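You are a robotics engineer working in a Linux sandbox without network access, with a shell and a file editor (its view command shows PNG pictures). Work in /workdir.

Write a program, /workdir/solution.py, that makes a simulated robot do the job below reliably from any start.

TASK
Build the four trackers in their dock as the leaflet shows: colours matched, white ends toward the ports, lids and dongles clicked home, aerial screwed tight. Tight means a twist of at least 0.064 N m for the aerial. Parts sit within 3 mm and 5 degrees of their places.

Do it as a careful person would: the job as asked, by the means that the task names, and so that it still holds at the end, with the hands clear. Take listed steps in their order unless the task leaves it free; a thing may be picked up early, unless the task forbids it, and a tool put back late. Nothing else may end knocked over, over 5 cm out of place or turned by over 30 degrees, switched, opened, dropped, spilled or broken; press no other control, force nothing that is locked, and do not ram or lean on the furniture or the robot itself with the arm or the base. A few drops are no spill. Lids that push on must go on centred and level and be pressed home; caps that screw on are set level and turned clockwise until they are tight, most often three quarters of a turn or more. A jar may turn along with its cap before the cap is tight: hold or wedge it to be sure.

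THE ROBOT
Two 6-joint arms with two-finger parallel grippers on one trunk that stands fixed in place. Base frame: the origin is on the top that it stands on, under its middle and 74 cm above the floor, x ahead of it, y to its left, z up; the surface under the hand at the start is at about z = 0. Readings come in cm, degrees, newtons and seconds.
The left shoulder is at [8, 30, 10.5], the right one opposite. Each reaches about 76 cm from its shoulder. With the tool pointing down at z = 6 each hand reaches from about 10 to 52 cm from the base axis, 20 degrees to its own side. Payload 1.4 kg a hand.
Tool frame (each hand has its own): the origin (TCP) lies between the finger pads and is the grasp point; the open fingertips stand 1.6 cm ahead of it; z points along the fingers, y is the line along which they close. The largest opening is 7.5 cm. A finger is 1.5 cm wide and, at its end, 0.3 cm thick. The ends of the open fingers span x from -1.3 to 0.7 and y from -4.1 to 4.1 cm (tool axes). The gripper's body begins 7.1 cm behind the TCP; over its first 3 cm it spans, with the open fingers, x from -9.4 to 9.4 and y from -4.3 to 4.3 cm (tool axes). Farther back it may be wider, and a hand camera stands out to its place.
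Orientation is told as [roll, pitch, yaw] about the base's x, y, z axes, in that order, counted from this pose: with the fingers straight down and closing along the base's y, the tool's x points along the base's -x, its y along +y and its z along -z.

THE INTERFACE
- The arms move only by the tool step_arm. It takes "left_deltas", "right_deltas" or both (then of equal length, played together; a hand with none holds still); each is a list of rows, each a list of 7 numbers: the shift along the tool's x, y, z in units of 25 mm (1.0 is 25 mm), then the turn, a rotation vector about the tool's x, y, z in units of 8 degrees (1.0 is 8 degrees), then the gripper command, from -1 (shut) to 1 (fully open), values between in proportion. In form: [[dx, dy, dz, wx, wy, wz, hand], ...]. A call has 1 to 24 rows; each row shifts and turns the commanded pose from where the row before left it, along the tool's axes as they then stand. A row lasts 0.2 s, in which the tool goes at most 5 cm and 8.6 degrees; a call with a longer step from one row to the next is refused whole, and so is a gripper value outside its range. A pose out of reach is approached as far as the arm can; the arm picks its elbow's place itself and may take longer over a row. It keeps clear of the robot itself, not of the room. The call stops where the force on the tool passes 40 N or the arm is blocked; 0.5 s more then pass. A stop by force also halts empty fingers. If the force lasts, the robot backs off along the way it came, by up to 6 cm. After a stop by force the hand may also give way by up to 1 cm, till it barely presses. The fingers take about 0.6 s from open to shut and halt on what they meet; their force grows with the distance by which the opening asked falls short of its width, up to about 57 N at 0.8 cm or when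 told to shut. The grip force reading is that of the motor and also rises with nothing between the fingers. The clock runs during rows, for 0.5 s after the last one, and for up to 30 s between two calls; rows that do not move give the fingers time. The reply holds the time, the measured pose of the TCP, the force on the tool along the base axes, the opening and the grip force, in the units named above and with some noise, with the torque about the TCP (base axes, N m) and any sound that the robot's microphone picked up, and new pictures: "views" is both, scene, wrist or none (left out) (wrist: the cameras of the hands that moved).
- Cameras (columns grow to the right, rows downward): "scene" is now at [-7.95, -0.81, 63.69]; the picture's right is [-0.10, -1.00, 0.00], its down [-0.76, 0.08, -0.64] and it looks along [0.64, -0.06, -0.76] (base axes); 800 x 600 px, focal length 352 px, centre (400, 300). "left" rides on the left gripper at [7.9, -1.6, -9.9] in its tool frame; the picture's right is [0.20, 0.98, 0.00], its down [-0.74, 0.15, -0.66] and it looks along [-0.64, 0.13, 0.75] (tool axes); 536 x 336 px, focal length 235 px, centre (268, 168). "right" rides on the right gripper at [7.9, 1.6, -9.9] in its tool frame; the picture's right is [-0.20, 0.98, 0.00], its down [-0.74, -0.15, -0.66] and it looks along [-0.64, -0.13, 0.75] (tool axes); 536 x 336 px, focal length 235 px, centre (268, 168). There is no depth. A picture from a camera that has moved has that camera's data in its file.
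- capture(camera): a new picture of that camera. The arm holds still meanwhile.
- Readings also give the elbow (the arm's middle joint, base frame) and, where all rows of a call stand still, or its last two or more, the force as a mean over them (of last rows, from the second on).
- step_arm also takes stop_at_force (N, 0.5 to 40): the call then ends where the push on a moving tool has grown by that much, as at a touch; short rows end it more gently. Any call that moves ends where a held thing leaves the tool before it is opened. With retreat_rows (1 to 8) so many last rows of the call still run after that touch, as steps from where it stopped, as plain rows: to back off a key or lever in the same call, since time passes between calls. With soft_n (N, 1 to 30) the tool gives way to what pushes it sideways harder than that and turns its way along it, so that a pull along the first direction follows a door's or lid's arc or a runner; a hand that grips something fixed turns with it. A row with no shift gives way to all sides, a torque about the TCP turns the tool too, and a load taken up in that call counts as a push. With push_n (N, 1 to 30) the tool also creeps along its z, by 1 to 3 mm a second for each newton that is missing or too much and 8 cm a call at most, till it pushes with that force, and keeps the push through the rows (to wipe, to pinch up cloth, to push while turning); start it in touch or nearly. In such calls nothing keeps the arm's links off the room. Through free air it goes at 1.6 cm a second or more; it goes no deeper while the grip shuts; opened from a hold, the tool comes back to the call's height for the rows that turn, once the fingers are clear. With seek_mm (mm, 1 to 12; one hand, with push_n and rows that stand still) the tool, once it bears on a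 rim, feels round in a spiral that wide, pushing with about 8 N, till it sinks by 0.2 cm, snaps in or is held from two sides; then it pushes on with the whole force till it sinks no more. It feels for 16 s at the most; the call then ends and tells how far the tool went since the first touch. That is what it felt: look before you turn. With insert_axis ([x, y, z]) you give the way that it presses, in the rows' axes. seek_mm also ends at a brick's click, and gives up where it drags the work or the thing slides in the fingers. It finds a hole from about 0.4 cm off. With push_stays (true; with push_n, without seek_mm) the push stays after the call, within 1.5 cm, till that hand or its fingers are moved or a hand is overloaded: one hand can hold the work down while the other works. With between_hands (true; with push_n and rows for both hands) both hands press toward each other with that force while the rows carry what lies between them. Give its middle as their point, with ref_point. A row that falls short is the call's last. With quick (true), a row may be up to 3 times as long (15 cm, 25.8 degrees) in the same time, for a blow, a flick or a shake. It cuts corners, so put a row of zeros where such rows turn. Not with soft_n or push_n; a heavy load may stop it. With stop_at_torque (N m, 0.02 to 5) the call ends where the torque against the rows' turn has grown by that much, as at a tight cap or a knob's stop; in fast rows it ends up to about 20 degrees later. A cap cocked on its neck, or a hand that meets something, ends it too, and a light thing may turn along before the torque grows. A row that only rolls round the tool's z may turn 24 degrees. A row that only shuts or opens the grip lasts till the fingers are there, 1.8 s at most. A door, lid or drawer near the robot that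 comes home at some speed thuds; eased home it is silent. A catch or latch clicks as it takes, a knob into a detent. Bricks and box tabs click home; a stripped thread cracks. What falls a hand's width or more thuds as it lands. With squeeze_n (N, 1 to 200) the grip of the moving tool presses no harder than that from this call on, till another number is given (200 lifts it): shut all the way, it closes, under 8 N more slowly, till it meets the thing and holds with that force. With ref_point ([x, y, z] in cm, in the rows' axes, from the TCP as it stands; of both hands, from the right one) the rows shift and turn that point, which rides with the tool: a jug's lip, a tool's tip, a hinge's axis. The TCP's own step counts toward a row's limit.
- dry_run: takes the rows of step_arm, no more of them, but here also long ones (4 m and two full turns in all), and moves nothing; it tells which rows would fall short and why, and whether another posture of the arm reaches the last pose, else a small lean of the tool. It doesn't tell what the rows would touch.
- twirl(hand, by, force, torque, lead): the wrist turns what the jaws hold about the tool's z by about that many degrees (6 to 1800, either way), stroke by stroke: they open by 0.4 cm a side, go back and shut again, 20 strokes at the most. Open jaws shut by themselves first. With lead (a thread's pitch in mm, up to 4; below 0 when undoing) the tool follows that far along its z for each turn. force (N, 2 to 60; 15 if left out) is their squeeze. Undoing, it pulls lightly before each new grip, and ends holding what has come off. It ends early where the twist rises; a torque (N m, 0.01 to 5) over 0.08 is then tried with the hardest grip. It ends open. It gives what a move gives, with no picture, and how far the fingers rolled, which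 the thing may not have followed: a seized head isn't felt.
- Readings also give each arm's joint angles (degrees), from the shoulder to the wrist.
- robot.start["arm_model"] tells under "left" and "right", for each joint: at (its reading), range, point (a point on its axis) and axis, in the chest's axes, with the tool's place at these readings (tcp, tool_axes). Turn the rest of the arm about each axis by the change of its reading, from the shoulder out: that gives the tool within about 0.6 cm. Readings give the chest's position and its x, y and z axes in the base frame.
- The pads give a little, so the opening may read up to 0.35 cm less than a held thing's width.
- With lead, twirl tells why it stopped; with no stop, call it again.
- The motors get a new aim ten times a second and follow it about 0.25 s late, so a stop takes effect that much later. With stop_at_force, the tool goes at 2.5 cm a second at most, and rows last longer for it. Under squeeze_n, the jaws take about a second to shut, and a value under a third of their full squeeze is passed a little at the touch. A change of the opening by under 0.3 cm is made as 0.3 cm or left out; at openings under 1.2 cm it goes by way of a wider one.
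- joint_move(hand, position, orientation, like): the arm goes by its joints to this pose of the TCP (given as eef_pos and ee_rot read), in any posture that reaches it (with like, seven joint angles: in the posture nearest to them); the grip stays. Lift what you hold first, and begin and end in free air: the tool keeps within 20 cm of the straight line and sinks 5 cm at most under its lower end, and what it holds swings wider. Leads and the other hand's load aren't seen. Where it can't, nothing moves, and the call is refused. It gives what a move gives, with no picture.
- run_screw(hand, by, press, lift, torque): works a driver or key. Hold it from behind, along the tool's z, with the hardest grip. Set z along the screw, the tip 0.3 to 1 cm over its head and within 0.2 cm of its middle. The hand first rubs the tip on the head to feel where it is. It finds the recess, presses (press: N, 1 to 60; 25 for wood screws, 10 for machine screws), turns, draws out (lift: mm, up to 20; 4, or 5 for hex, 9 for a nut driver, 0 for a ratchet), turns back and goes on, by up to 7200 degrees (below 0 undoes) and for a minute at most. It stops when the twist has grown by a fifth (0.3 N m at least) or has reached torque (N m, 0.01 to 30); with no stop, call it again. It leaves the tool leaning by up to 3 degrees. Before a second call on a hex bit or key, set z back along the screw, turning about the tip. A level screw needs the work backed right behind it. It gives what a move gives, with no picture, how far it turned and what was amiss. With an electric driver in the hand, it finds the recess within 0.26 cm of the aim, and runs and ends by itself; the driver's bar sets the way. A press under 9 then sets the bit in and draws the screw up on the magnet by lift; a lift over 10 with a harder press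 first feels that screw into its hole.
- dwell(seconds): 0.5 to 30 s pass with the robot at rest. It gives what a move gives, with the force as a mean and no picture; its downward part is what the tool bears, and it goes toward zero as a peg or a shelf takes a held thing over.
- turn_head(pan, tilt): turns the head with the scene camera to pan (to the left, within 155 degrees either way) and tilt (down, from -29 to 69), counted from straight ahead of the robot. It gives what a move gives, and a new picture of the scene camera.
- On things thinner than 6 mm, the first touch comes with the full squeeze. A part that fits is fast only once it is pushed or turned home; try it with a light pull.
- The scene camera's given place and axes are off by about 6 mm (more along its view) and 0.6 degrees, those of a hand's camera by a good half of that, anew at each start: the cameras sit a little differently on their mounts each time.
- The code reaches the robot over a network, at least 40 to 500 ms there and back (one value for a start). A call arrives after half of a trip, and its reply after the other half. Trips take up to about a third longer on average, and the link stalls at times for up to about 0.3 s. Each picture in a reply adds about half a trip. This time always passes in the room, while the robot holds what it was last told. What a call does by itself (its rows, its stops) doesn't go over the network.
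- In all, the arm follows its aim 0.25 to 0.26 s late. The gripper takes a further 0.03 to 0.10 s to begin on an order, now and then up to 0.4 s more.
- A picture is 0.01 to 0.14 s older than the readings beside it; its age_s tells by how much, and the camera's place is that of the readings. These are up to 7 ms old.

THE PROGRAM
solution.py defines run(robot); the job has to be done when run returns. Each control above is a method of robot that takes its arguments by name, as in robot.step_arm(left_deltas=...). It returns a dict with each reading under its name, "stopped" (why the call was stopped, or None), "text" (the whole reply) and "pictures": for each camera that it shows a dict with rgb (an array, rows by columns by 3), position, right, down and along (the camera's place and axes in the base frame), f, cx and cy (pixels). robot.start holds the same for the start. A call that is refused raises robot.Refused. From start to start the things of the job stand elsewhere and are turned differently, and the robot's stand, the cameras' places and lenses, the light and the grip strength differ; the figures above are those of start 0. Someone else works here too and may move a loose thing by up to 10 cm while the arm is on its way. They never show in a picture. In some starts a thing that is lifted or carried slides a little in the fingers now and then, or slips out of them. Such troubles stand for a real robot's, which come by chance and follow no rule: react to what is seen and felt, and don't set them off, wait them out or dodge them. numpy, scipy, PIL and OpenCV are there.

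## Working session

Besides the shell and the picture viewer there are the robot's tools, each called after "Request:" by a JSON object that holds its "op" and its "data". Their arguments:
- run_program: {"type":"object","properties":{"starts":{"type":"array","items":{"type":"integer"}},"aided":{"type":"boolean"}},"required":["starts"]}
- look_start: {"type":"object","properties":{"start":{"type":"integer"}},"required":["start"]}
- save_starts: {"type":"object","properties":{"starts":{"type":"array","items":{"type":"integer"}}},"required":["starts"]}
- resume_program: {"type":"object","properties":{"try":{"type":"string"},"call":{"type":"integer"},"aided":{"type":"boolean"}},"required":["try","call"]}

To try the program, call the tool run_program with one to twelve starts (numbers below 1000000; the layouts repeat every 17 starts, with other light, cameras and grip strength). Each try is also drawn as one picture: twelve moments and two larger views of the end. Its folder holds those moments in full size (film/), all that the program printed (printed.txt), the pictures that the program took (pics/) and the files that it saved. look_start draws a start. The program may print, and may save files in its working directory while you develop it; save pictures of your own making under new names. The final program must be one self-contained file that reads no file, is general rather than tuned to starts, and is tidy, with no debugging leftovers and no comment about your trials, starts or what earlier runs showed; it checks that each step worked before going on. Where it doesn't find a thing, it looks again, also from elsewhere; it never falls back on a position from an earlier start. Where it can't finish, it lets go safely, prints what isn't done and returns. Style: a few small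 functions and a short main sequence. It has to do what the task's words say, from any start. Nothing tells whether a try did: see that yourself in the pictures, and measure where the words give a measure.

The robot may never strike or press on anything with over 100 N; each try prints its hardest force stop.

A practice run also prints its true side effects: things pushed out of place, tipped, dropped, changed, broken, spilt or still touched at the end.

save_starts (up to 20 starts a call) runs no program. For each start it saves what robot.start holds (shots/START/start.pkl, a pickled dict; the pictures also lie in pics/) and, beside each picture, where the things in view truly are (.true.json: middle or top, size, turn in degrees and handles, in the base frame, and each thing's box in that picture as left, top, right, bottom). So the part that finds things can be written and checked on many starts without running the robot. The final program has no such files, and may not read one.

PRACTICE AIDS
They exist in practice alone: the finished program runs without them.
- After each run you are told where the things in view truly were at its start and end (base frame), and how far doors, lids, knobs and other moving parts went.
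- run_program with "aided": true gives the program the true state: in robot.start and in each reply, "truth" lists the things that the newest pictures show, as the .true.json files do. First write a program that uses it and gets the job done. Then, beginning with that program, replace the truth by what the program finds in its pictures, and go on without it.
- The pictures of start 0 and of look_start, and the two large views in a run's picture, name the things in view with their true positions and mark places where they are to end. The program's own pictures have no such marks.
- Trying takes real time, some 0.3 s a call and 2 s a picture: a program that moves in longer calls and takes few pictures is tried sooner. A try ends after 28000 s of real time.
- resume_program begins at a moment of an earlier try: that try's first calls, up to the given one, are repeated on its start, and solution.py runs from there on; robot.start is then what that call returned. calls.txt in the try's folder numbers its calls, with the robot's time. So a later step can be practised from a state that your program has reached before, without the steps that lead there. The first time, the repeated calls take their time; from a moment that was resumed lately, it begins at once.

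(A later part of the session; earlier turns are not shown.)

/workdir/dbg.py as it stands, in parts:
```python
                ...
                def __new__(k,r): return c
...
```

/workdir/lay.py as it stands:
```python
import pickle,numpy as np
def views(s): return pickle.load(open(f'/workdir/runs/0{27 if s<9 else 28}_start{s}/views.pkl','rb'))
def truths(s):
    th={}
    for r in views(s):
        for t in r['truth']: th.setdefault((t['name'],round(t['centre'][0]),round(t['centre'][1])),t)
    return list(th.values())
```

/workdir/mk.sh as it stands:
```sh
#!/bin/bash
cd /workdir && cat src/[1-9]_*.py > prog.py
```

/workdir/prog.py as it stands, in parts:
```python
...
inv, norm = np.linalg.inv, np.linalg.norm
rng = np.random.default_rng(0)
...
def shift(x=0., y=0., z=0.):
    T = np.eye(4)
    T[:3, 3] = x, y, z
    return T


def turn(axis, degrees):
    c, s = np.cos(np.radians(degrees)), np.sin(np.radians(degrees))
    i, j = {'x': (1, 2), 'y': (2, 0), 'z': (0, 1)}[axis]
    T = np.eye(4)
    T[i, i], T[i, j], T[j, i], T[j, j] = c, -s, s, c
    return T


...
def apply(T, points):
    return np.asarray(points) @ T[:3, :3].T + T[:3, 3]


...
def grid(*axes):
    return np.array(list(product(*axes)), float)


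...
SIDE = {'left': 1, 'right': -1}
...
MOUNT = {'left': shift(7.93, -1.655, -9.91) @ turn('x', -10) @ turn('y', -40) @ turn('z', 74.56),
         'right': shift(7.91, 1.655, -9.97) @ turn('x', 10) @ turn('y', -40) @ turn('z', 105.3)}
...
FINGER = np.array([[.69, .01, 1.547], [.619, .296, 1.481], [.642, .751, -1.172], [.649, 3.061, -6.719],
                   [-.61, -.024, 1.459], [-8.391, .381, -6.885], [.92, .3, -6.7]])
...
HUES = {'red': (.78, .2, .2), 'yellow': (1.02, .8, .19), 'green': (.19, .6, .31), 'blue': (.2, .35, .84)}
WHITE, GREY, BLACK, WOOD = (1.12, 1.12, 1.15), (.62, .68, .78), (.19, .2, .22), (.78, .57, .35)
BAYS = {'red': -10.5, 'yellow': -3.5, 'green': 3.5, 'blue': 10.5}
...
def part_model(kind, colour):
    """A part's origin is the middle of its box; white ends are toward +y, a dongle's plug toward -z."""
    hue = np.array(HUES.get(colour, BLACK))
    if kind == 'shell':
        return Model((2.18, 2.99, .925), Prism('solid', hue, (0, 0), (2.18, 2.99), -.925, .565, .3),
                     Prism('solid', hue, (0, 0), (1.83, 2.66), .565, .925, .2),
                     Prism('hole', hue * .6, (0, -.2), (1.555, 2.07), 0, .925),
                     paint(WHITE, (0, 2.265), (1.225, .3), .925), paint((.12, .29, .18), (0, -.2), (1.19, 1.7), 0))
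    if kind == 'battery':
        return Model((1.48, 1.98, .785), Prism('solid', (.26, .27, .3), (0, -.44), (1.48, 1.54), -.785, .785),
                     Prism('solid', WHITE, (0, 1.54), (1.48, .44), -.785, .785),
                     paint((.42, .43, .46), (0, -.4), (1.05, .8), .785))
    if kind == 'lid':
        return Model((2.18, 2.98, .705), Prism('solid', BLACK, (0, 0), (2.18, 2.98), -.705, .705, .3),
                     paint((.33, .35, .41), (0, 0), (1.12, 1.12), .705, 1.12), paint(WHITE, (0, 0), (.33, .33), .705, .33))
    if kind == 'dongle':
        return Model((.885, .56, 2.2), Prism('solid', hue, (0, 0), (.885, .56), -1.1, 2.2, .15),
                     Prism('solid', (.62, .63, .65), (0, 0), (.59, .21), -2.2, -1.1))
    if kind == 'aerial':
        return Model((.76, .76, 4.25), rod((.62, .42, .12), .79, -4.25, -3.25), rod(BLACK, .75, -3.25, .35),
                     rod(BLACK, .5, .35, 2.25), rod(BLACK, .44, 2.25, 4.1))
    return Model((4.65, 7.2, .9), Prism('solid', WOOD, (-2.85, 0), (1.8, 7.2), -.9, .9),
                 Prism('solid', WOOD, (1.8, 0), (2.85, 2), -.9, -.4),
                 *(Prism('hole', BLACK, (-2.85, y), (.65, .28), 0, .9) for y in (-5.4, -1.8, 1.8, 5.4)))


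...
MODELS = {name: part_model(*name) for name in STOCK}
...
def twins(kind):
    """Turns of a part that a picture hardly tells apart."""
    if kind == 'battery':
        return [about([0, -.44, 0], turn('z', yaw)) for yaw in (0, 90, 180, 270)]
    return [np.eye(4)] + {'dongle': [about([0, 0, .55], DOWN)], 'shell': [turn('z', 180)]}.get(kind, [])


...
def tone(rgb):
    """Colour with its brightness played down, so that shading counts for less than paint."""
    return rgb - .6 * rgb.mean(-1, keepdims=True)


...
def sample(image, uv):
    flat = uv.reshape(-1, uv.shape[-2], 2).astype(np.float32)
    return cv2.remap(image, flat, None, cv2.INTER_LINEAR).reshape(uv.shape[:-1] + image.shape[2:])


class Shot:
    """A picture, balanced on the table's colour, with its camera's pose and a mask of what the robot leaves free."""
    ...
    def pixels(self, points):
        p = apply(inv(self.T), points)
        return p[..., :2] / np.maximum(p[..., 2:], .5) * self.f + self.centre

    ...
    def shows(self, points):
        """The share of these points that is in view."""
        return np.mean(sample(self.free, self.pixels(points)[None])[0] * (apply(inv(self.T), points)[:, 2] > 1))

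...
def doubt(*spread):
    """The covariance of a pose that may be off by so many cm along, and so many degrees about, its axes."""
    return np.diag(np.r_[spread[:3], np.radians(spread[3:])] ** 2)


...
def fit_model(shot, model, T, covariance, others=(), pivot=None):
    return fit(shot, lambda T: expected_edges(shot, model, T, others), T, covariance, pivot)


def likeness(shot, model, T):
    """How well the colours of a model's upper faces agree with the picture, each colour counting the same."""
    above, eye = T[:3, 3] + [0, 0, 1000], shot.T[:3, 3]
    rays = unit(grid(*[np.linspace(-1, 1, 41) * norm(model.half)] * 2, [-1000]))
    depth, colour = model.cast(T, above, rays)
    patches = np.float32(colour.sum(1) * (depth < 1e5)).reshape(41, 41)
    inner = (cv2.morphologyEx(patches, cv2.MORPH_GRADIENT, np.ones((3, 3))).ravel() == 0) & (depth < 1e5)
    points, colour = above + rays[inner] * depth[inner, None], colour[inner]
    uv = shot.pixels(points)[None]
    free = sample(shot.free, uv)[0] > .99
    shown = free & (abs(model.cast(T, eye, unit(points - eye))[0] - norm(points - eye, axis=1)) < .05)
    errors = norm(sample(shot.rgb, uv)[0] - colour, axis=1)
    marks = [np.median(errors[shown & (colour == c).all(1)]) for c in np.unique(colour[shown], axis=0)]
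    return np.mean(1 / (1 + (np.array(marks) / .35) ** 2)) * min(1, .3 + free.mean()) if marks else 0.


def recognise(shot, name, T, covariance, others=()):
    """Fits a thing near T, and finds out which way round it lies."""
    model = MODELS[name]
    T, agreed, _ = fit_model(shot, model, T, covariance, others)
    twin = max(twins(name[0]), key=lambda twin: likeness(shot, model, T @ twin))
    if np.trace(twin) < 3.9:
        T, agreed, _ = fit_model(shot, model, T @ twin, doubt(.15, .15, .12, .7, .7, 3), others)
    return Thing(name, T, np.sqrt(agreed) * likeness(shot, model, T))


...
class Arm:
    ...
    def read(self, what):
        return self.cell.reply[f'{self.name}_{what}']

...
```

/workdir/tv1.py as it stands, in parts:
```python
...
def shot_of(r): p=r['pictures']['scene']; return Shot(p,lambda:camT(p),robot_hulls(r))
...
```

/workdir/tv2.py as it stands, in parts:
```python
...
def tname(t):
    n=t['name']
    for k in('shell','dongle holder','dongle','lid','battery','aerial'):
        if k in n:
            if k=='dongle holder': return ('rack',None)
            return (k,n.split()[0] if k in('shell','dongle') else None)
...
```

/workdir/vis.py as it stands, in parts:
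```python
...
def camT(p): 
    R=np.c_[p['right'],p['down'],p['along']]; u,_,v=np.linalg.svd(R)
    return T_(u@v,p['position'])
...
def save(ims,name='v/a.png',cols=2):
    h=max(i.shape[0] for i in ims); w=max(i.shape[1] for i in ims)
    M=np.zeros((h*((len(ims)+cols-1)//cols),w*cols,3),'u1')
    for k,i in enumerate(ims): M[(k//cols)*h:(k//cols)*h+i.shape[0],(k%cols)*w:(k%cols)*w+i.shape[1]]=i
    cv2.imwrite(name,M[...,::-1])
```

View /workdir/v/a.png

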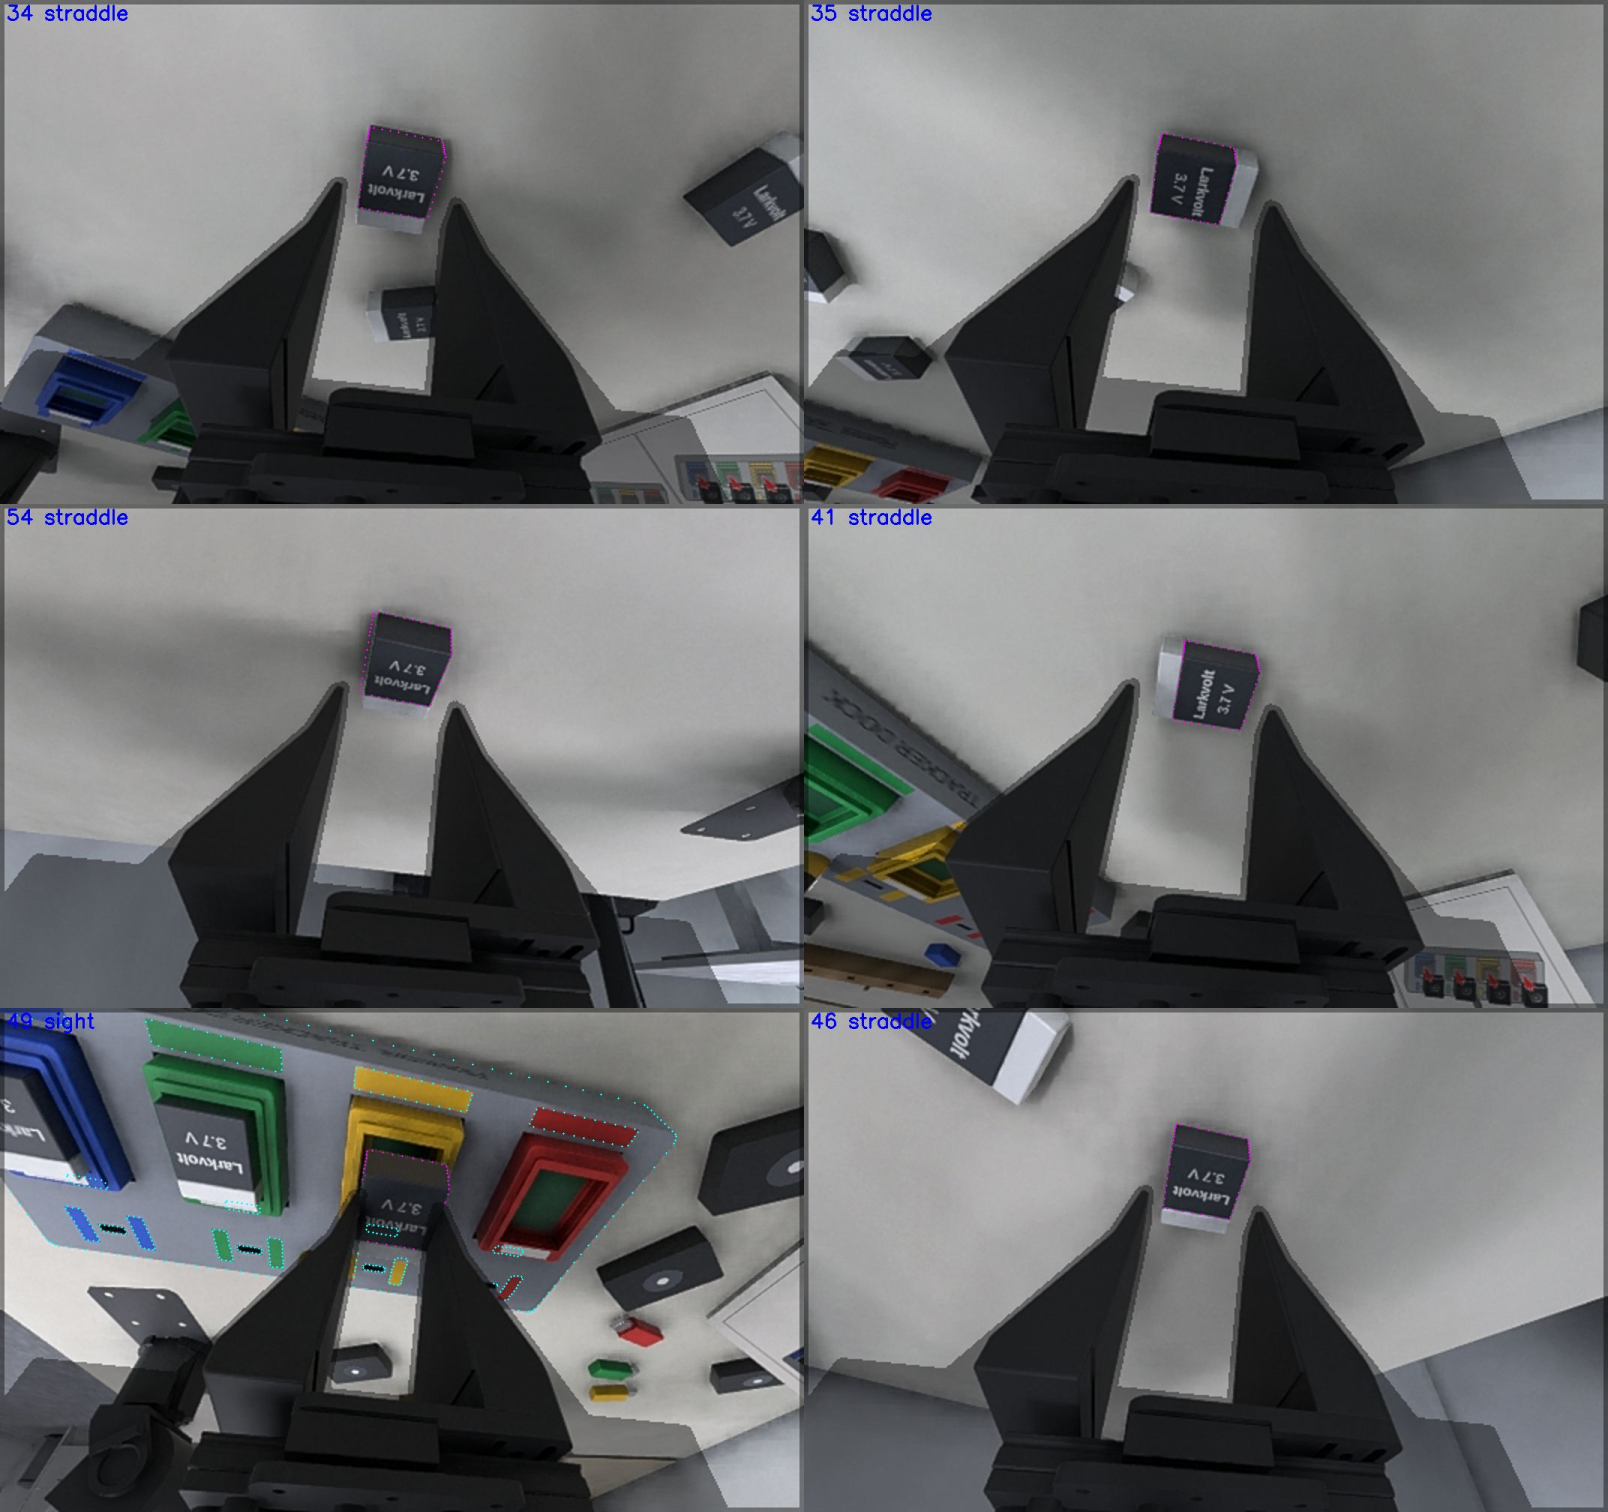

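```bash
cd /workdir; cat > tb.py <<'E'
from prog import *
import pickle,glob
from lay import *
from tv1 import shot_of
from kin import camT
np.set_printoptions(precision=2,suppress=True,linewidth=200)
def load(f):
    tag,d,k=pickle.load(open(f,'rb')); s=Shot.__new__(Shot); s.__dict__.update(d); s.rgb=np.float32(s.rgb); s.free=np.float32(s.free); s.tone=tone(s.rgb); s.camera=lambda T=s.T:T
    return tag,s,k
def cases():
    out=[]
    def add(kind,s,shot,th):
        for t in th:
            if t['name']=='battery' and t['centre'][2]<1:
                T=shift(*t['centre'])@turn('z',t['yaw'])
                if shot.shows(apply(T,MODELS['battery',None].points))>.97:
                    T,a,_=fit_model(shot,MODELS['battery',None],T,doubt(*([.7,.7,.15,1,1,3] if kind!='start' else [1.5,1.5,.3,2,2,4])))
                    if a>.75: out.append((kind,s,shot,T))
    for s in range(17):
        V=views(s); th=truths(s)
        for i in(4,5,6): add('head',s,shot_of(V[i]),th)
        for h in SIDE:
            p=V[0]['pictures'][h]; Tl=camT(p)@inv(MOUNT[h])
            hand=[(FINGER[part] + [0, 3.9, 0]) * [1, s_, 1] for s_ in (-1, 1) for part in ([0, 1, 2, 4, 5, 6], [2, 3, 5, 6])]+[[[x, y, z] for x, z in ((1, -6.5), (0, -14)) for y in (-6.5, 6.5)]]
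            add('start',s,Shot(p,lambda p=p:camT(p),[apply(Tl,x) for x in hand]),th)
    for f in sorted(glob.glob('runs/*/sh/*.pkl')):
        tag,s,k=load(f)
        if tag=='straddle' and k['name'][0]=='battery': add('near',f[5:],s,k['truth'])
    return out
if __name__=='__main__':
    C=cases()
    for kind,s,shot,T in C:
        P=grid(np.linspace(-1.2,1.2,9),[1.35,1.55,1.75],[.785])
        m=np.array([np.median(sample(shot.rgb,shot.pixels(apply(T@tw,P))[None])[0],0) for tw in twins('battery')])
        L=m.mean(1); br=(m[:,2]-m[:,0])/L; bg=(m[:,2]-m[:,1])/L
        lk=[likeness(shot,MODELS['battery',None],T@tw) for tw in twins('battery')]
        if kind!='head' or rng.random()<.3: print(kind,s,'d%.0f'%norm(shot.T[:3,3]-T[:3,3]),L,br,bg,'OK' if np.argmax(lk)==0 else 'BAD')
E
export OMP_NUM_THREADS=1; python3 tb.py
```

```text
head 0 d85 [1.13 0.84 0.22 0.26] [ 0.01 -0.06  0.12  0.04] [ 0.02 -0.03  0.06  0.01] OK
head 0 d75 [1.15 0.79 0.53 0.24] [ 0.   -0.06 -0.03  0.14] [ 0.01 -0.03 -0.    0.05] OK
head 0 d67 [1.14 0.76 0.87 0.8 ] [ 0.01 -0.05 -0.05 -0.04] [ 0.02 -0.04 -0.03 -0.02] OK
head 0 d82 [1.17 0.87 0.19 0.56] [ 0.01 -0.05  0.15 -0.03] [ 0.02 -0.02  0.08 -0.02] OK
head 1 d74 [1.03 0.79 0.73 0.22] [ 0.02 -0.06 -0.08  0.01] [ 0.02 -0.04 -0.06  0.02] OK
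head 1 d83 [1.07 0.72 0.21 0.68] [ 0.01 -0.05  0.11 -0.07] [ 0.01 -0.04  0.05 -0.05] OK
head 1 d71 [1.07 0.83 0.76 0.24] [ 0.01 -0.07 -0.07  0.07] [ 0.01 -0.05 -0.05  0.05] OK
head 1 d72 [1.08 0.79 0.8  0.66] [ 0.02 -0.06 -0.06 -0.07] [ 0.02 -0.03 -0.04 -0.05] OK
head 1 d72 [1.09 0.82 0.79 0.54] [ 0.02 -0.05 -0.08 -0.05] [ 0.02 -0.02 -0.04 -0.02] OK
head 2 d83 [1.07 0.79 0.86 0.17] [ 0.05 -0.03 -0.04  0.06] [ 0.04 -0.03 -0.04  0.01] OK
head 2 d89 [1.12 0.17 0.79 0.91] [ 0.05  0.04 -0.03 -0.04] [ 0.03  0.06 -0.02 -0.04] OK
start 2 d30 [0.94 0.62 0.21 0.23] [ 0.06 -0.01  0.08  0.04] [ 0.05 -0.    0.06  0.03] OK
head 3 d75 [1.13 0.86 0.8  0.27] [ 0.02 -0.04 -0.03  0.05] [ 0.02 -0.02 -0.03 -0.01] OK
head 3 d69 [1.12 0.82 0.7  0.46] [-0.   -0.06 -0.06 -0.02] [ 0.01 -0.04 -0.04 -0.04] OK
head 3 d73 [1.09 0.83 0.76 0.29] [-0.   -0.06 -0.05 -0.01] [ 0.01 -0.04 -0.02 -0.  ] OK
head 3 d67 [1.12 0.71 0.86 0.65] [-0.   -0.05 -0.06 -0.06] [ 0.01 -0.02 -0.02 -0.04] OK
head 4 d88 [1.05 0.21 0.78 0.84] [ 0.01  0.12 -0.05 -0.05] [ 0.02  0.07 -0.03 -0.02] OK
head 5 d81 [1.06 0.78 0.75 0.25] [ 0.03 -0.04 -0.04  0.08] [ 0.02 -0.02 -0.03  0.03] OK
head 5 d74 [1.17 0.51 0.83 0.81] [ 0.01 -0.01 -0.05 -0.07] [ 0.01 -0.01 -0.03 -0.03] OK
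head 5 d88 [1.01 0.19 0.78 0.82] [ 0.01  0.14 -0.04 -0.04] [ 0.01  0.09 -0.03 -0.02] OK
head 6 d67 [1.19 0.77 0.74 0.87] [-0.   -0.05 -0.06 -0.06] [ 0.01 -0.02 -0.02 -0.03] OK
head 6 d72 [1.26 0.8  0.83 0.71] [-0.   -0.05 -0.05 -0.03] [ 0.01 -0.03 -0.02 -0.02] OK
head 6 d79 [1.18 0.71 0.23 0.84] [-0.01 -0.06  0.16 -0.06] [ 0.01 -0.03  0.1  -0.03] OK
head 7 d66 [1.1  0.77 0.61 0.39] [-0.01 -0.08 -0.09 -0.07] [ 0.   -0.04 -0.05 -0.05] OK
head 7 d65 [1.07 0.71 0.64 0.63] [ 0.01 -0.07 -0.07 -0.04] [ 0.02 -0.03 -0.04 -0.  ] OK
head 8 d84 [1.04 0.77 0.67 0.19] [ 0.01 -0.06 -0.06  0.15] [ 0.01 -0.05 -0.05  0.06] OK
head 8 d67 [1.15 0.72 0.86 0.82] [ 0.01 -0.03 -0.05 -0.05] [ 0.02 -0.03 -0.03 -0.03] OK
head 9 d79 [1.1  0.89 0.78 0.23] [ 0.03 -0.05 -0.06  0.06] [ 0.02 -0.04 -0.04  0.05] OK
head 9 d83 [1.13 0.91 0.84 0.22] [-0.01 -0.08 -0.08  0.03] [-0.   -0.05 -0.05  0.02] OK
head 9 d75 [1.15 0.93 0.82 0.21] [ 0.   -0.07 -0.07  0.02] [ 0.01 -0.05 -0.04  0.01] OK
start 9 d22 [1.16 0.81 0.78 0.73] [ 0.05 -0.03 -0.02 -0.03] [ 0.05 -0.02 -0.   -0.01] OK
start 9 d25 [1.2  0.95 0.73 0.27] [ 0.05 -0.03 -0.02  0.04] [ 0.05 -0.01 -0.01  0.01] OK
head 10 d91 [1.   0.8  0.74 0.21] [ 0.01 -0.07 -0.08  0.09] [ 0.01 -0.04 -0.05  0.07] OK
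head 10 d70 [1.18 0.76 0.29 0.86] [ 0.02 -0.06  0.07 -0.06] [ 0.01 -0.04  0.06 -0.05] OK
head 10 d77 [1.26 0.88 0.96 0.78] [ 0.02 -0.06 -0.06 -0.07] [ 0.02 -0.03 -0.03 -0.04] OK
head 10 d89 [1.13 0.89 0.79 0.2 ] [ 0.02 -0.05 -0.07  0.13] [ 0.02 -0.03 -0.03  0.09] OK
head 10 d72 [1.2  0.84 0.73 0.25] [ 0.02 -0.05 -0.05  0.05] [ 0.02 -0.03 -0.02  0.05] OK
start 11 d24 [1.1  0.83 0.3  0.37] [ 0.07 -0.    0.1   0.01] [ 0.05  0.    0.07 -0.  ] OK
head 12 d81 [1.11 0.82 0.83 0.57] [ 0.02 -0.07 -0.05 -0.04] [ 0.02 -0.03 -0.02 -0.  ] OK
head 12 d81 [1.18 0.75 0.21 0.82] [-0.01 -0.07  0.13 -0.07] [ 0.02 -0.02  0.08 -0.03] OK
head 12 d81 [1.16 0.9  0.21 0.37] [ 0.01 -0.06  0.06  0.01] [ 0.02 -0.03  0.03 -0.01] OK
start 12 d27 [1.21 1.   0.54 0.28] [0.08 0.   0.01 0.14] [ 0.05 -0.    0.    0.07] BAD
head 13 d74 [1.09 0.65 0.79 0.76] [ 0.01 -0.06 -0.07 -0.07] [ 0.03 -0.03 -0.04 -0.04] OK
head 13 d82 [1.1  0.75 0.2  0.71] [ 0.01 -0.05  0.11 -0.05] [ 0.02 -0.03  0.07 -0.03] OK
start 13 d29 [1.16 0.86 0.92 0.74] [0.08 0.02 0.01 0.02] [0.06 0.02 0.01 0.  ] OK
start 13 d28 [1.12 0.88 0.36 0.26] [0.07 0.01 0.05 0.04] [0.05 0.   0.03 0.01] OK
head 14 d69 [1.08 0.83 0.76 0.31] [ 0.01 -0.07 -0.1  -0.1 ] [ 0.01 -0.04 -0.05 -0.04] OK
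head 14 d87 [1.08 0.24 0.84 0.74] [-0.    0.01 -0.07 -0.06] [ 0.    0.02 -0.03 -0.04] OK
head 14 d74 [1.13 0.78 0.76 0.26] [ 0.03 -0.05 -0.08 -0.05] [ 0.02 -0.03 -0.06 -0.04] OK
head 14 d69 [1.09 0.82 0.75 0.25] [ 0.03 -0.04 -0.06 -0.08] [ 0.03 -0.02 -0.04 -0.02] OK
head 14 d65 [1.08 0.77 0.78 0.65] [ 0.03 -0.07 -0.04 -0.06] [ 0.02 -0.04 -0.01 -0.02] OK
head 14 d75 [1.22 0.84 0.83 0.25] [ 0.04 -0.04 -0.05  0.01] [ 0.03 -0.03 -0.03  0.02] OK
head 14 d66 [1.18 0.86 0.84 0.71] [ 0.04 -0.03 -0.03 -0.08] [ 0.03 -0.01 -0.04 -0.05] OK
head 15 d83 [1.13 0.85 0.69 0.22] [ 0.02 -0.06 -0.05  0.09] [ 0.01 -0.04 -0.03  0.07] OK
head 15 d85 [1.07 0.82 0.87 0.79] [ 0.03 -0.06 -0.06 -0.05] [ 0.01 -0.04 -0.05 -0.03] OK
start 15 d24 [1.09 0.83 0.77 0.51] [ 0.08 -0.01 -0.    0.01] [ 0.05 -0.01 -0.    0.01] OK
head 16 d72 [1.03 0.72 0.8  0.72] [ 0.01 -0.07 -0.06 -0.05] [ 0.01 -0.04 -0.05 -0.04] OK
head 16 d84 [1.13 0.72 0.22 0.85] [-0.   -0.06  0.06 -0.07] [ 0.01 -0.04  0.02 -0.05] OK
head 16 d80 [1.23 0.92 0.87 0.2 ] [ 0.01 -0.07 -0.07  0.08] [ 0.02 -0.04 -0.04  0.07] OK
near 030_start1/sh/034.pkl d15 [0.62 0.44 0.3  0.74] [ 0.08 -0.    0.07 -0.01] [ 0.05 -0.02  0.03 -0.  ] BAD
near 030_start1/sh/035.pkl d15 [0.75 0.25 0.81 0.67] [0.09 0.04 0.   0.01] [ 0.05  0.01 -0.    0.  ] BAD
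near 030_start1/sh/036.pkl d18 [1.1  0.95 0.81 0.27] [ 0.07 -0.   -0.01  0.09] [ 0.05 -0.   -0.01  0.06] OK
near 030_start1/sh/041.pkl d15 [0.86 0.67 0.63 0.31] [ 0.08 -0.   -0.01  0.07] [ 0.05 -0.01 -0.02  0.03] OK
near 030_start1/sh/046.pkl d15 [0.88 0.68 0.3  0.65] [ 0.08  0.    0.11 -0.  ] [0.06 0.01 0.08 0.01] OK
```

```bash
cd /workdir; cat > tb2.py <<'E'
from tb import *
from tv2 import tname
from vis import save
def dcases():
    out=[]
    def add(kind,s,shot,th):
        for t in th:
            n=tname(t)
            if n and n[0]=='dongle' and t['centre'][2]<.7:
                T=shift(*t['centre'])@turn('z',t['yaw'])@turn('x',90)
                if shot.shows(apply(T,MODELS[n].points))>.97:
                    T,a,_=fit_model(shot,MODELS[n],T,doubt(*([.7,.7,.15,1,1,3] if kind!='start' else [1.5,1.5,.3,2,2,4])))
                    if a>.6: out.append((kind,s,shot,T,n))
    for s in range(17):
        V=views(s); th=truths(s)
        for i in(4,5,6): add('head',s,shot_of(V[i]),th)
        for h in SIDE:
            p=V[0]['pictures'][h]; Tl=camT(p)@inv(MOUNT[h])
            hand=[(FINGER[part] + [0, 3.9, 0]) * [1, s_, 1] for s_ in (-1, 1) for part in ([0, 1, 2, 4, 5, 6], [2, 3, 5, 6])]+[[[x, y, z] for x, z in ((1, -6.5), (0, -14)) for y in (-6.5, 6.5)]]
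            add('start',s,Shot(p,lambda p=p:camT(p),[apply(Tl,x) for x in hand]),th)
    for f in sorted(glob.glob('runs/*/sh/*.pkl')):
        tag,s,k=load(f)
        if tag=='straddle' and k['name'][0]=='dongle': add('near',f[5:],s,k['truth'])
    return out
if __name__=='__main__':
    C=dcases(); ims=[]
    for kind,s,shot,T,n in C:
        P=grid(np.linspace(-.45,.45,5),[.21],[-1.6,-1.8,-2])
        m=np.array([np.median(sample(shot.rgb,shot.pixels(apply(T@tw,P*[1,1-2*i,1]*[1,1,1]))[None])[0],0) for i,tw in enumerate(twins('dongle'))][:1]+[np.median(sample(shot.rgb,shot.pixels(apply(T@twins('dongle')[1],P))[None])[0],0)])
        L=m.mean(1); br=(m[:,2]-m[:,0])/L
        lk=[likeness(shot,MODELS[n],T@tw) for tw in twins('dongle')]
        if kind!='head' or rng.random()<.2 or np.argmax(lk): print(kind,s,'d%.0f'%norm(shot.T[:3,3]-T[:3,3]),L,br,'OK' if np.argmax(lk)==0 else 'BAD')
        if kind!='head':
            u,v=shot.pixels(T[:3,3]); ims.append(cv2.resize(cv2.getRectSubPix(np.uint8(np.clip(shot.rgb*170,0,255)),(64,64),(float(u),float(v))),None,fx=4,fy=4,interpolation=cv2.INTER_CUBIC))
    save(ims,'v/a.png',6)
E
export OMP_NUM_THREADS=1; python3 tb2.py
```

```text
head 0 d83 [0.64 0.82] [ 0.01 -0.07] OK
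head 0 d96 [0.56 0.97] [0.1  0.06] OK
start 0 d23 [0.61 0.55] [ 0.09 -0.05] OK
start 0 d24 [0.71 0.72] [ 0.08 -0.03] BAD
start 0 d30 [0.69 0.5 ] [ 0.07 -0.02] OK
start 1 d23 [0.39 0.99] [0.11 0.01] OK
head 2 d66 [0.68 0.89] [ 0.04 -0.08] OK
head 2 d77 [0.63 0.84] [ 0.   -0.09] OK
head 2 d65 [0.76 0.82] [ 0.03 -0.09] OK
head 2 d65 [0.75 0.77] [ 0.06 -0.06] BAD
head 2 d68 [0.58 0.8 ] [ 0.06 -0.04] OK
start 2 d32 [0.67 0.88] [0.05 0.02] OK
head 3 d101 [0.62 0.48] [-0.34 -0.39] OK
start 3 d25 [0.62 0.81] [0.11 0.01] OK
head 4 d86 [0.62 0.81] [ 0.06 -0.02] OK
head 5 d89 [0.83 0.6 ] [-0.03 -0.58] OK
head 5 d97 [0.78 0.38] [0.   0.15] OK
head 6 d87 [0.64 0.69] [-0.05 -0.26] OK
head 7 d88 [0.64 0.43] [-0.11 -0.15] OK
start 7 d40 [0.6  0.79] [-0.07 -0.38] OK
start 7 d32 [0.89 0.76] [ 0.1 -0. ] BAD
start 8 d36 [0.54 0.94] [0.24 0.06] OK
head 9 d74 [0.64 0.74] [ 0.03 -0.05] OK
head 9 d81 [0.76 0.63] [-0.04  0.11] OK
start 9 d26 [0.69 0.61] [ 0.08 -0.04] BAD
start 9 d28 [0.67 0.93] [ 0.03 -0.01] OK
start 9 d24 [0.73 0.85] [0.11 0.02] OK
head 11 d67 [0.64 0.83] [ 0.06 -0.07] OK
head 11 d67 [0.58 0.85] [ 0.04 -0.07] OK
head 11 d66 [0.63 0.87] [ 0.05 -0.06] OK
start 12 d23 [0.59 0.79] [ 0.12 -0.  ] OK
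start 12 d40 [0.61 0.87] [ 0.   -0.27] OK
start 12 d30 [0.59 0.54] [0.14 0.01] OK
start 12 d39 [0.67 0.74] [0.11 0.02] OK
head 13 d86 [0.68 0.55] [-0.05 -0.39] OK
head 13 d73 [0.63 0.86] [ 0.03 -0.06] OK
start 13 d26 [0.67 0.59] [ 0.09 -0.05] OK
start 13 d34 [0.69 0.82] [0.11 0.01] OK
head 14 d84 [0.59 0.99] [ 0.04 -0.  ] OK
start 14 d40 [0.6  0.78] [ 0.03 -0.03] OK
start 14 d33 [0.65 0.63] [0.09 0.04] OK
head 15 d101 [0.53 0.95] [ 0.06 -0.06] OK
head 15 d98 [0.62 0.35] [0.19 0.4 ] OK
start 15 d51 [0.49 0.23] [-1.26 -1.31] OK
start 15 d26 [0.64 0.62] [ 0.09 -0.06] OK
head 16 d92 [0.62 0.99] [-0.05 -0.16] OK
start 16 d35 [0.28 0.72] [0.08 0.23] OK
```

View /workdir/v/a.png

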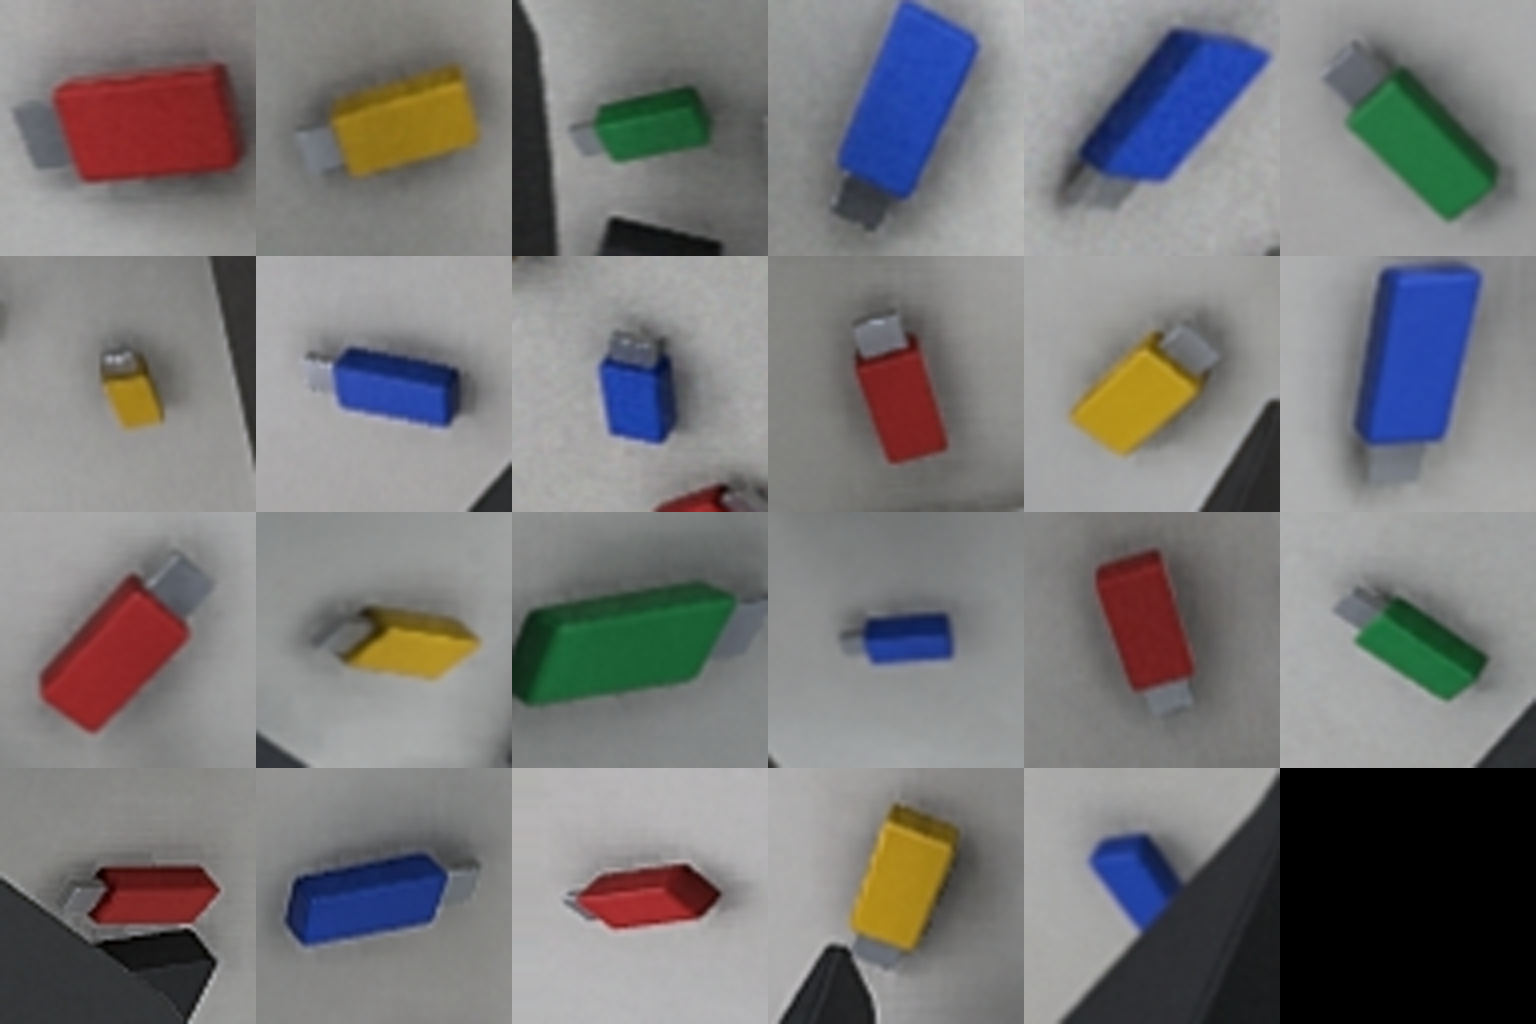

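```bash
cd /workdir; python3 - <<'E'
p='src/3_vision.py'; s=open(p).read()
old=s[s.index("    errors = norm(sample(shot.rgb, uv)[0] - colour, axis=1)"):s.index("def recognise")]
new='''    seen = sample(shot.rgb, uv)[0]
    marks = [resemblance(np.median(seen[shown & (colour == c).all(1)], 0), c) for c in np.unique(colour[shown], axis=0)]
    return np.mean(marks) * min(1, .3 + free.mean()) if marks else 0.


'''
s=s.replace(old,new)
s=s.replace('''def likeness(''','''def resemblance(seen, colour):
    """From 1 down to 0. Pale colours are told by their tinge, since a shadow changes their brightness."""
    light = np.array([seen.mean(), colour.mean()]) + .1
    tinge = (np.array([seen, colour]) + .1) / light[:, None] - 1
    off = norm(tinge[0] - tinge[1]) / (.03 + .04 / light[1] + .4 * norm(tinge[1]))
    return 1 / (1 + off ** 2 + (np.log(light[0] / light[1]) / .6) ** 2)


def likeness(''')
open(p,'w').write(s)
p='src/2_things.py'; s=open(p).read()
s=s.replace("(1.12, 1.12, 1.15)","(1.06, 1.08, 1.14)").replace("(.62, .63, .65)","(.62, .64, .68)")
open(p,'w').write(s)
E
./mk.sh; cat > tb3.py <<'E'
from tb2 import *
import prog
for nm,C in (('bat',[(*c,('battery',None)) for c in cases()]),('don',dcases())):
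    for kind in('head','start','near'):
        r=[]
        for k,s,shot,T,n in C:
            if k==kind:
                lk=[likeness(shot,MODELS[n],T@tw) for tw in twins(n[0])]; r.append((lk[0],lk[0]-max(lk[1:])))
        if r: r=np.array(r); print(nm,kind,len(r),'lk',np.percentile(r[:,0],[0,10,50]),'margin',np.sort(r[:,1])[:8],np.median(r[:,1]).round(2))
E
export OMP_NUM_THREADS=1; python3 tb3.py; (python3 tv2.py 0 1 2 3 4 5 6 7 8 > v/a.txt & python3 tv2.py 9 10 11 12 13 14 15 16 > v/b.txt; wait; cat v/a.txt v/b.txt)
```

```text
bat head 181 lk [0.84 0.87 0.91] margin [-0.06  0.05  0.05  0.05  0.07  0.07  0.07  0.07] 0.11
bat start 8 lk [0.89 0.9  0.94] margin [0.06 0.07 0.11 0.11 0.13 0.13 0.14 0.17] 0.12
bat near 5 lk [0.7  0.7  0.83] margin [0.02 0.04 0.09 0.11 0.13] 0.09
don head 120 lk [0.52 0.64 0.81] margin [-0.21 -0.17 -0.1  -0.09 -0.08 -0.08 -0.08 -0.06] 0.15
don start 23 lk [0.45 0.73 0.95] margin [-0.12 -0.03 -0.02 -0.    0.03  0.04  0.04  0.09] 0.14
0 17 of 18 err 1.7 minq 0.71 t 6.5 ["MISS ('lid', None) [14.7, -35.9, 0.7]"]
1 18 of 27 err 2.2 minq 0.57 t 9.1 ["yaw ('dongle', 'red') 175 0.54", "MISS ('dongle', 'yellow') [49.7, -34.8, 0.6]", "yaw ('dongle', 'blue') 179 0.56", "extra ('dongle', 'yellow') [28. -4.] q0.53"]
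2 18 of 25 err 0.9 minq 0.71 t 11.5 []
3 17 of 26 err 1.4 minq 0.50 t 8.3 ["MISS ('dongle', 'yellow') [66.6, -32.4, 0.7]", "yaw ('dongle', 'blue') -179 0.87"]
4 18 of 25 err 1.8 minq 0.69 t 7.3 []
5 17 of 22 err 2.4 minq 0.63 t 7.2 ["MISS ('lid', None) [8.9, -48.0, 0.7]", "extra ('dongle', 'blue') [13. 13.] q0.51"]
6 18 of 26 err 1.9 minq 0.65 t 6.5 ["extra ('aerial', None) [ 37. -62.] q0.96", "extra ('dongle', 'blue') [ 20. -55.] q0.76"]
7 18 of 25 err 2.2 minq 0.63 t 8.2 []
8 17 of 36 err 3.0 minq 0.58 t 9.5 ["MISS ('battery', None) [16.3, -4.8, 0.8]", "MISS ('dongle', 'yellow') [13.8, -43.9, 0.6]", "extra ('battery', None) [39. 19.] q0.92", "extra ('aerial', None) [ 38. -59.] q0.91"]
9 18 of 29 err 2.3 minq 0.65 t 7.8 ["yaw ('dongle', 'blue') -178 0.56"]
10 18 of 27 err 3.1 minq 0.62 t 8.6 ["extra ('dongle', 'blue') [35. 12.] q0.54"]
11 18 of 36 err 2.7 minq 0.73 t 14.6 ["MISS ('battery', None) [36.5, 40.6, 0.8]", "MISS ('lid', None) [61.2, -16.3, 0.7]", "MISS ('battery', None) [14.4, 41.9, 0.8]", "extra ('battery', None) [17. 70.] q0.89", "extra ('lid', None) [45.  7.] q0.87", "extra ('battery', None) [30. 62.] q0.87"]
12 16 of 21 err 1.0 minq 0.71 t 6.7 ["MISS ('lid', None) [14.7, -42.8, 0.7]", "yaw ('dongle', 'blue') -175 0.57", "MISS ('aerial', None) [35.5, -61.5, 4.9]"]
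13 18 of 24 err 2.1 minq 0.54 t 7.8 []
14 17 of 19 err 0.7 minq 0.70 t 6.5 ["MISS ('dongle', 'green') [14.3, -40.0, 0.6]"]
15 18 of 30 err 3.1 minq 0.46 t 10.5 ["yaw ('dongle', 'yellow') -179 0.59"]
16 18 of 26 err 2.2 minq 0.46 t 8.3 ["yaw ('shell', 'green') 180"]
```

```bash
cd /workdir; python3 - <<'E'
import pickle,numpy as np
np.set_printoptions(precision=1,suppress=True)
d,arms,(loose,fitted),n=pickle.load(open('runs/030_start1/ck/224.pkl','rb'))
for t in loose: print(t[0],t[1][:3,3],round(t[2],2))
print(d['leaflet'])
E
ls runs/030_start1/pics | grep scene.png | tail -6
```

```text
('battery', None) [34.1 26.7  0.7] 0.75
('dongle', 'green') [ 47.4 -29.4   0.5] 0.98
('lid', None) [ 60.3 -29.    0.4] 0.93
('lid', None) [ 43.5 -15.3   0.5] 0.87
('lid', None) [44.8 -6.8  0.5] 0.84
('dongle', 'red') [ 45.6 -22.4   0.5] 0.75
('rack', None) [ 35.5 -41.2   0.4] 0.65
('dongle', 'yellow') [ 49.5 -34.4   0.9] 0.64
('lid', None) [ 22.8 -29.9   0.5] 0.6
('dongle', 'blue') [ 36.7 -28.6   0.6] 0.48
[[ 0.   1.   0.  52.4]
 [-1.   0.   0.  -1. ]
 [ 0.   0.   1.   0. ]
 [ 0.   0.   0.   1. ]]
272_scene.png
273_scene.png
274_scene.png
275_scene.png
276_scene.png
277_scene.png
```

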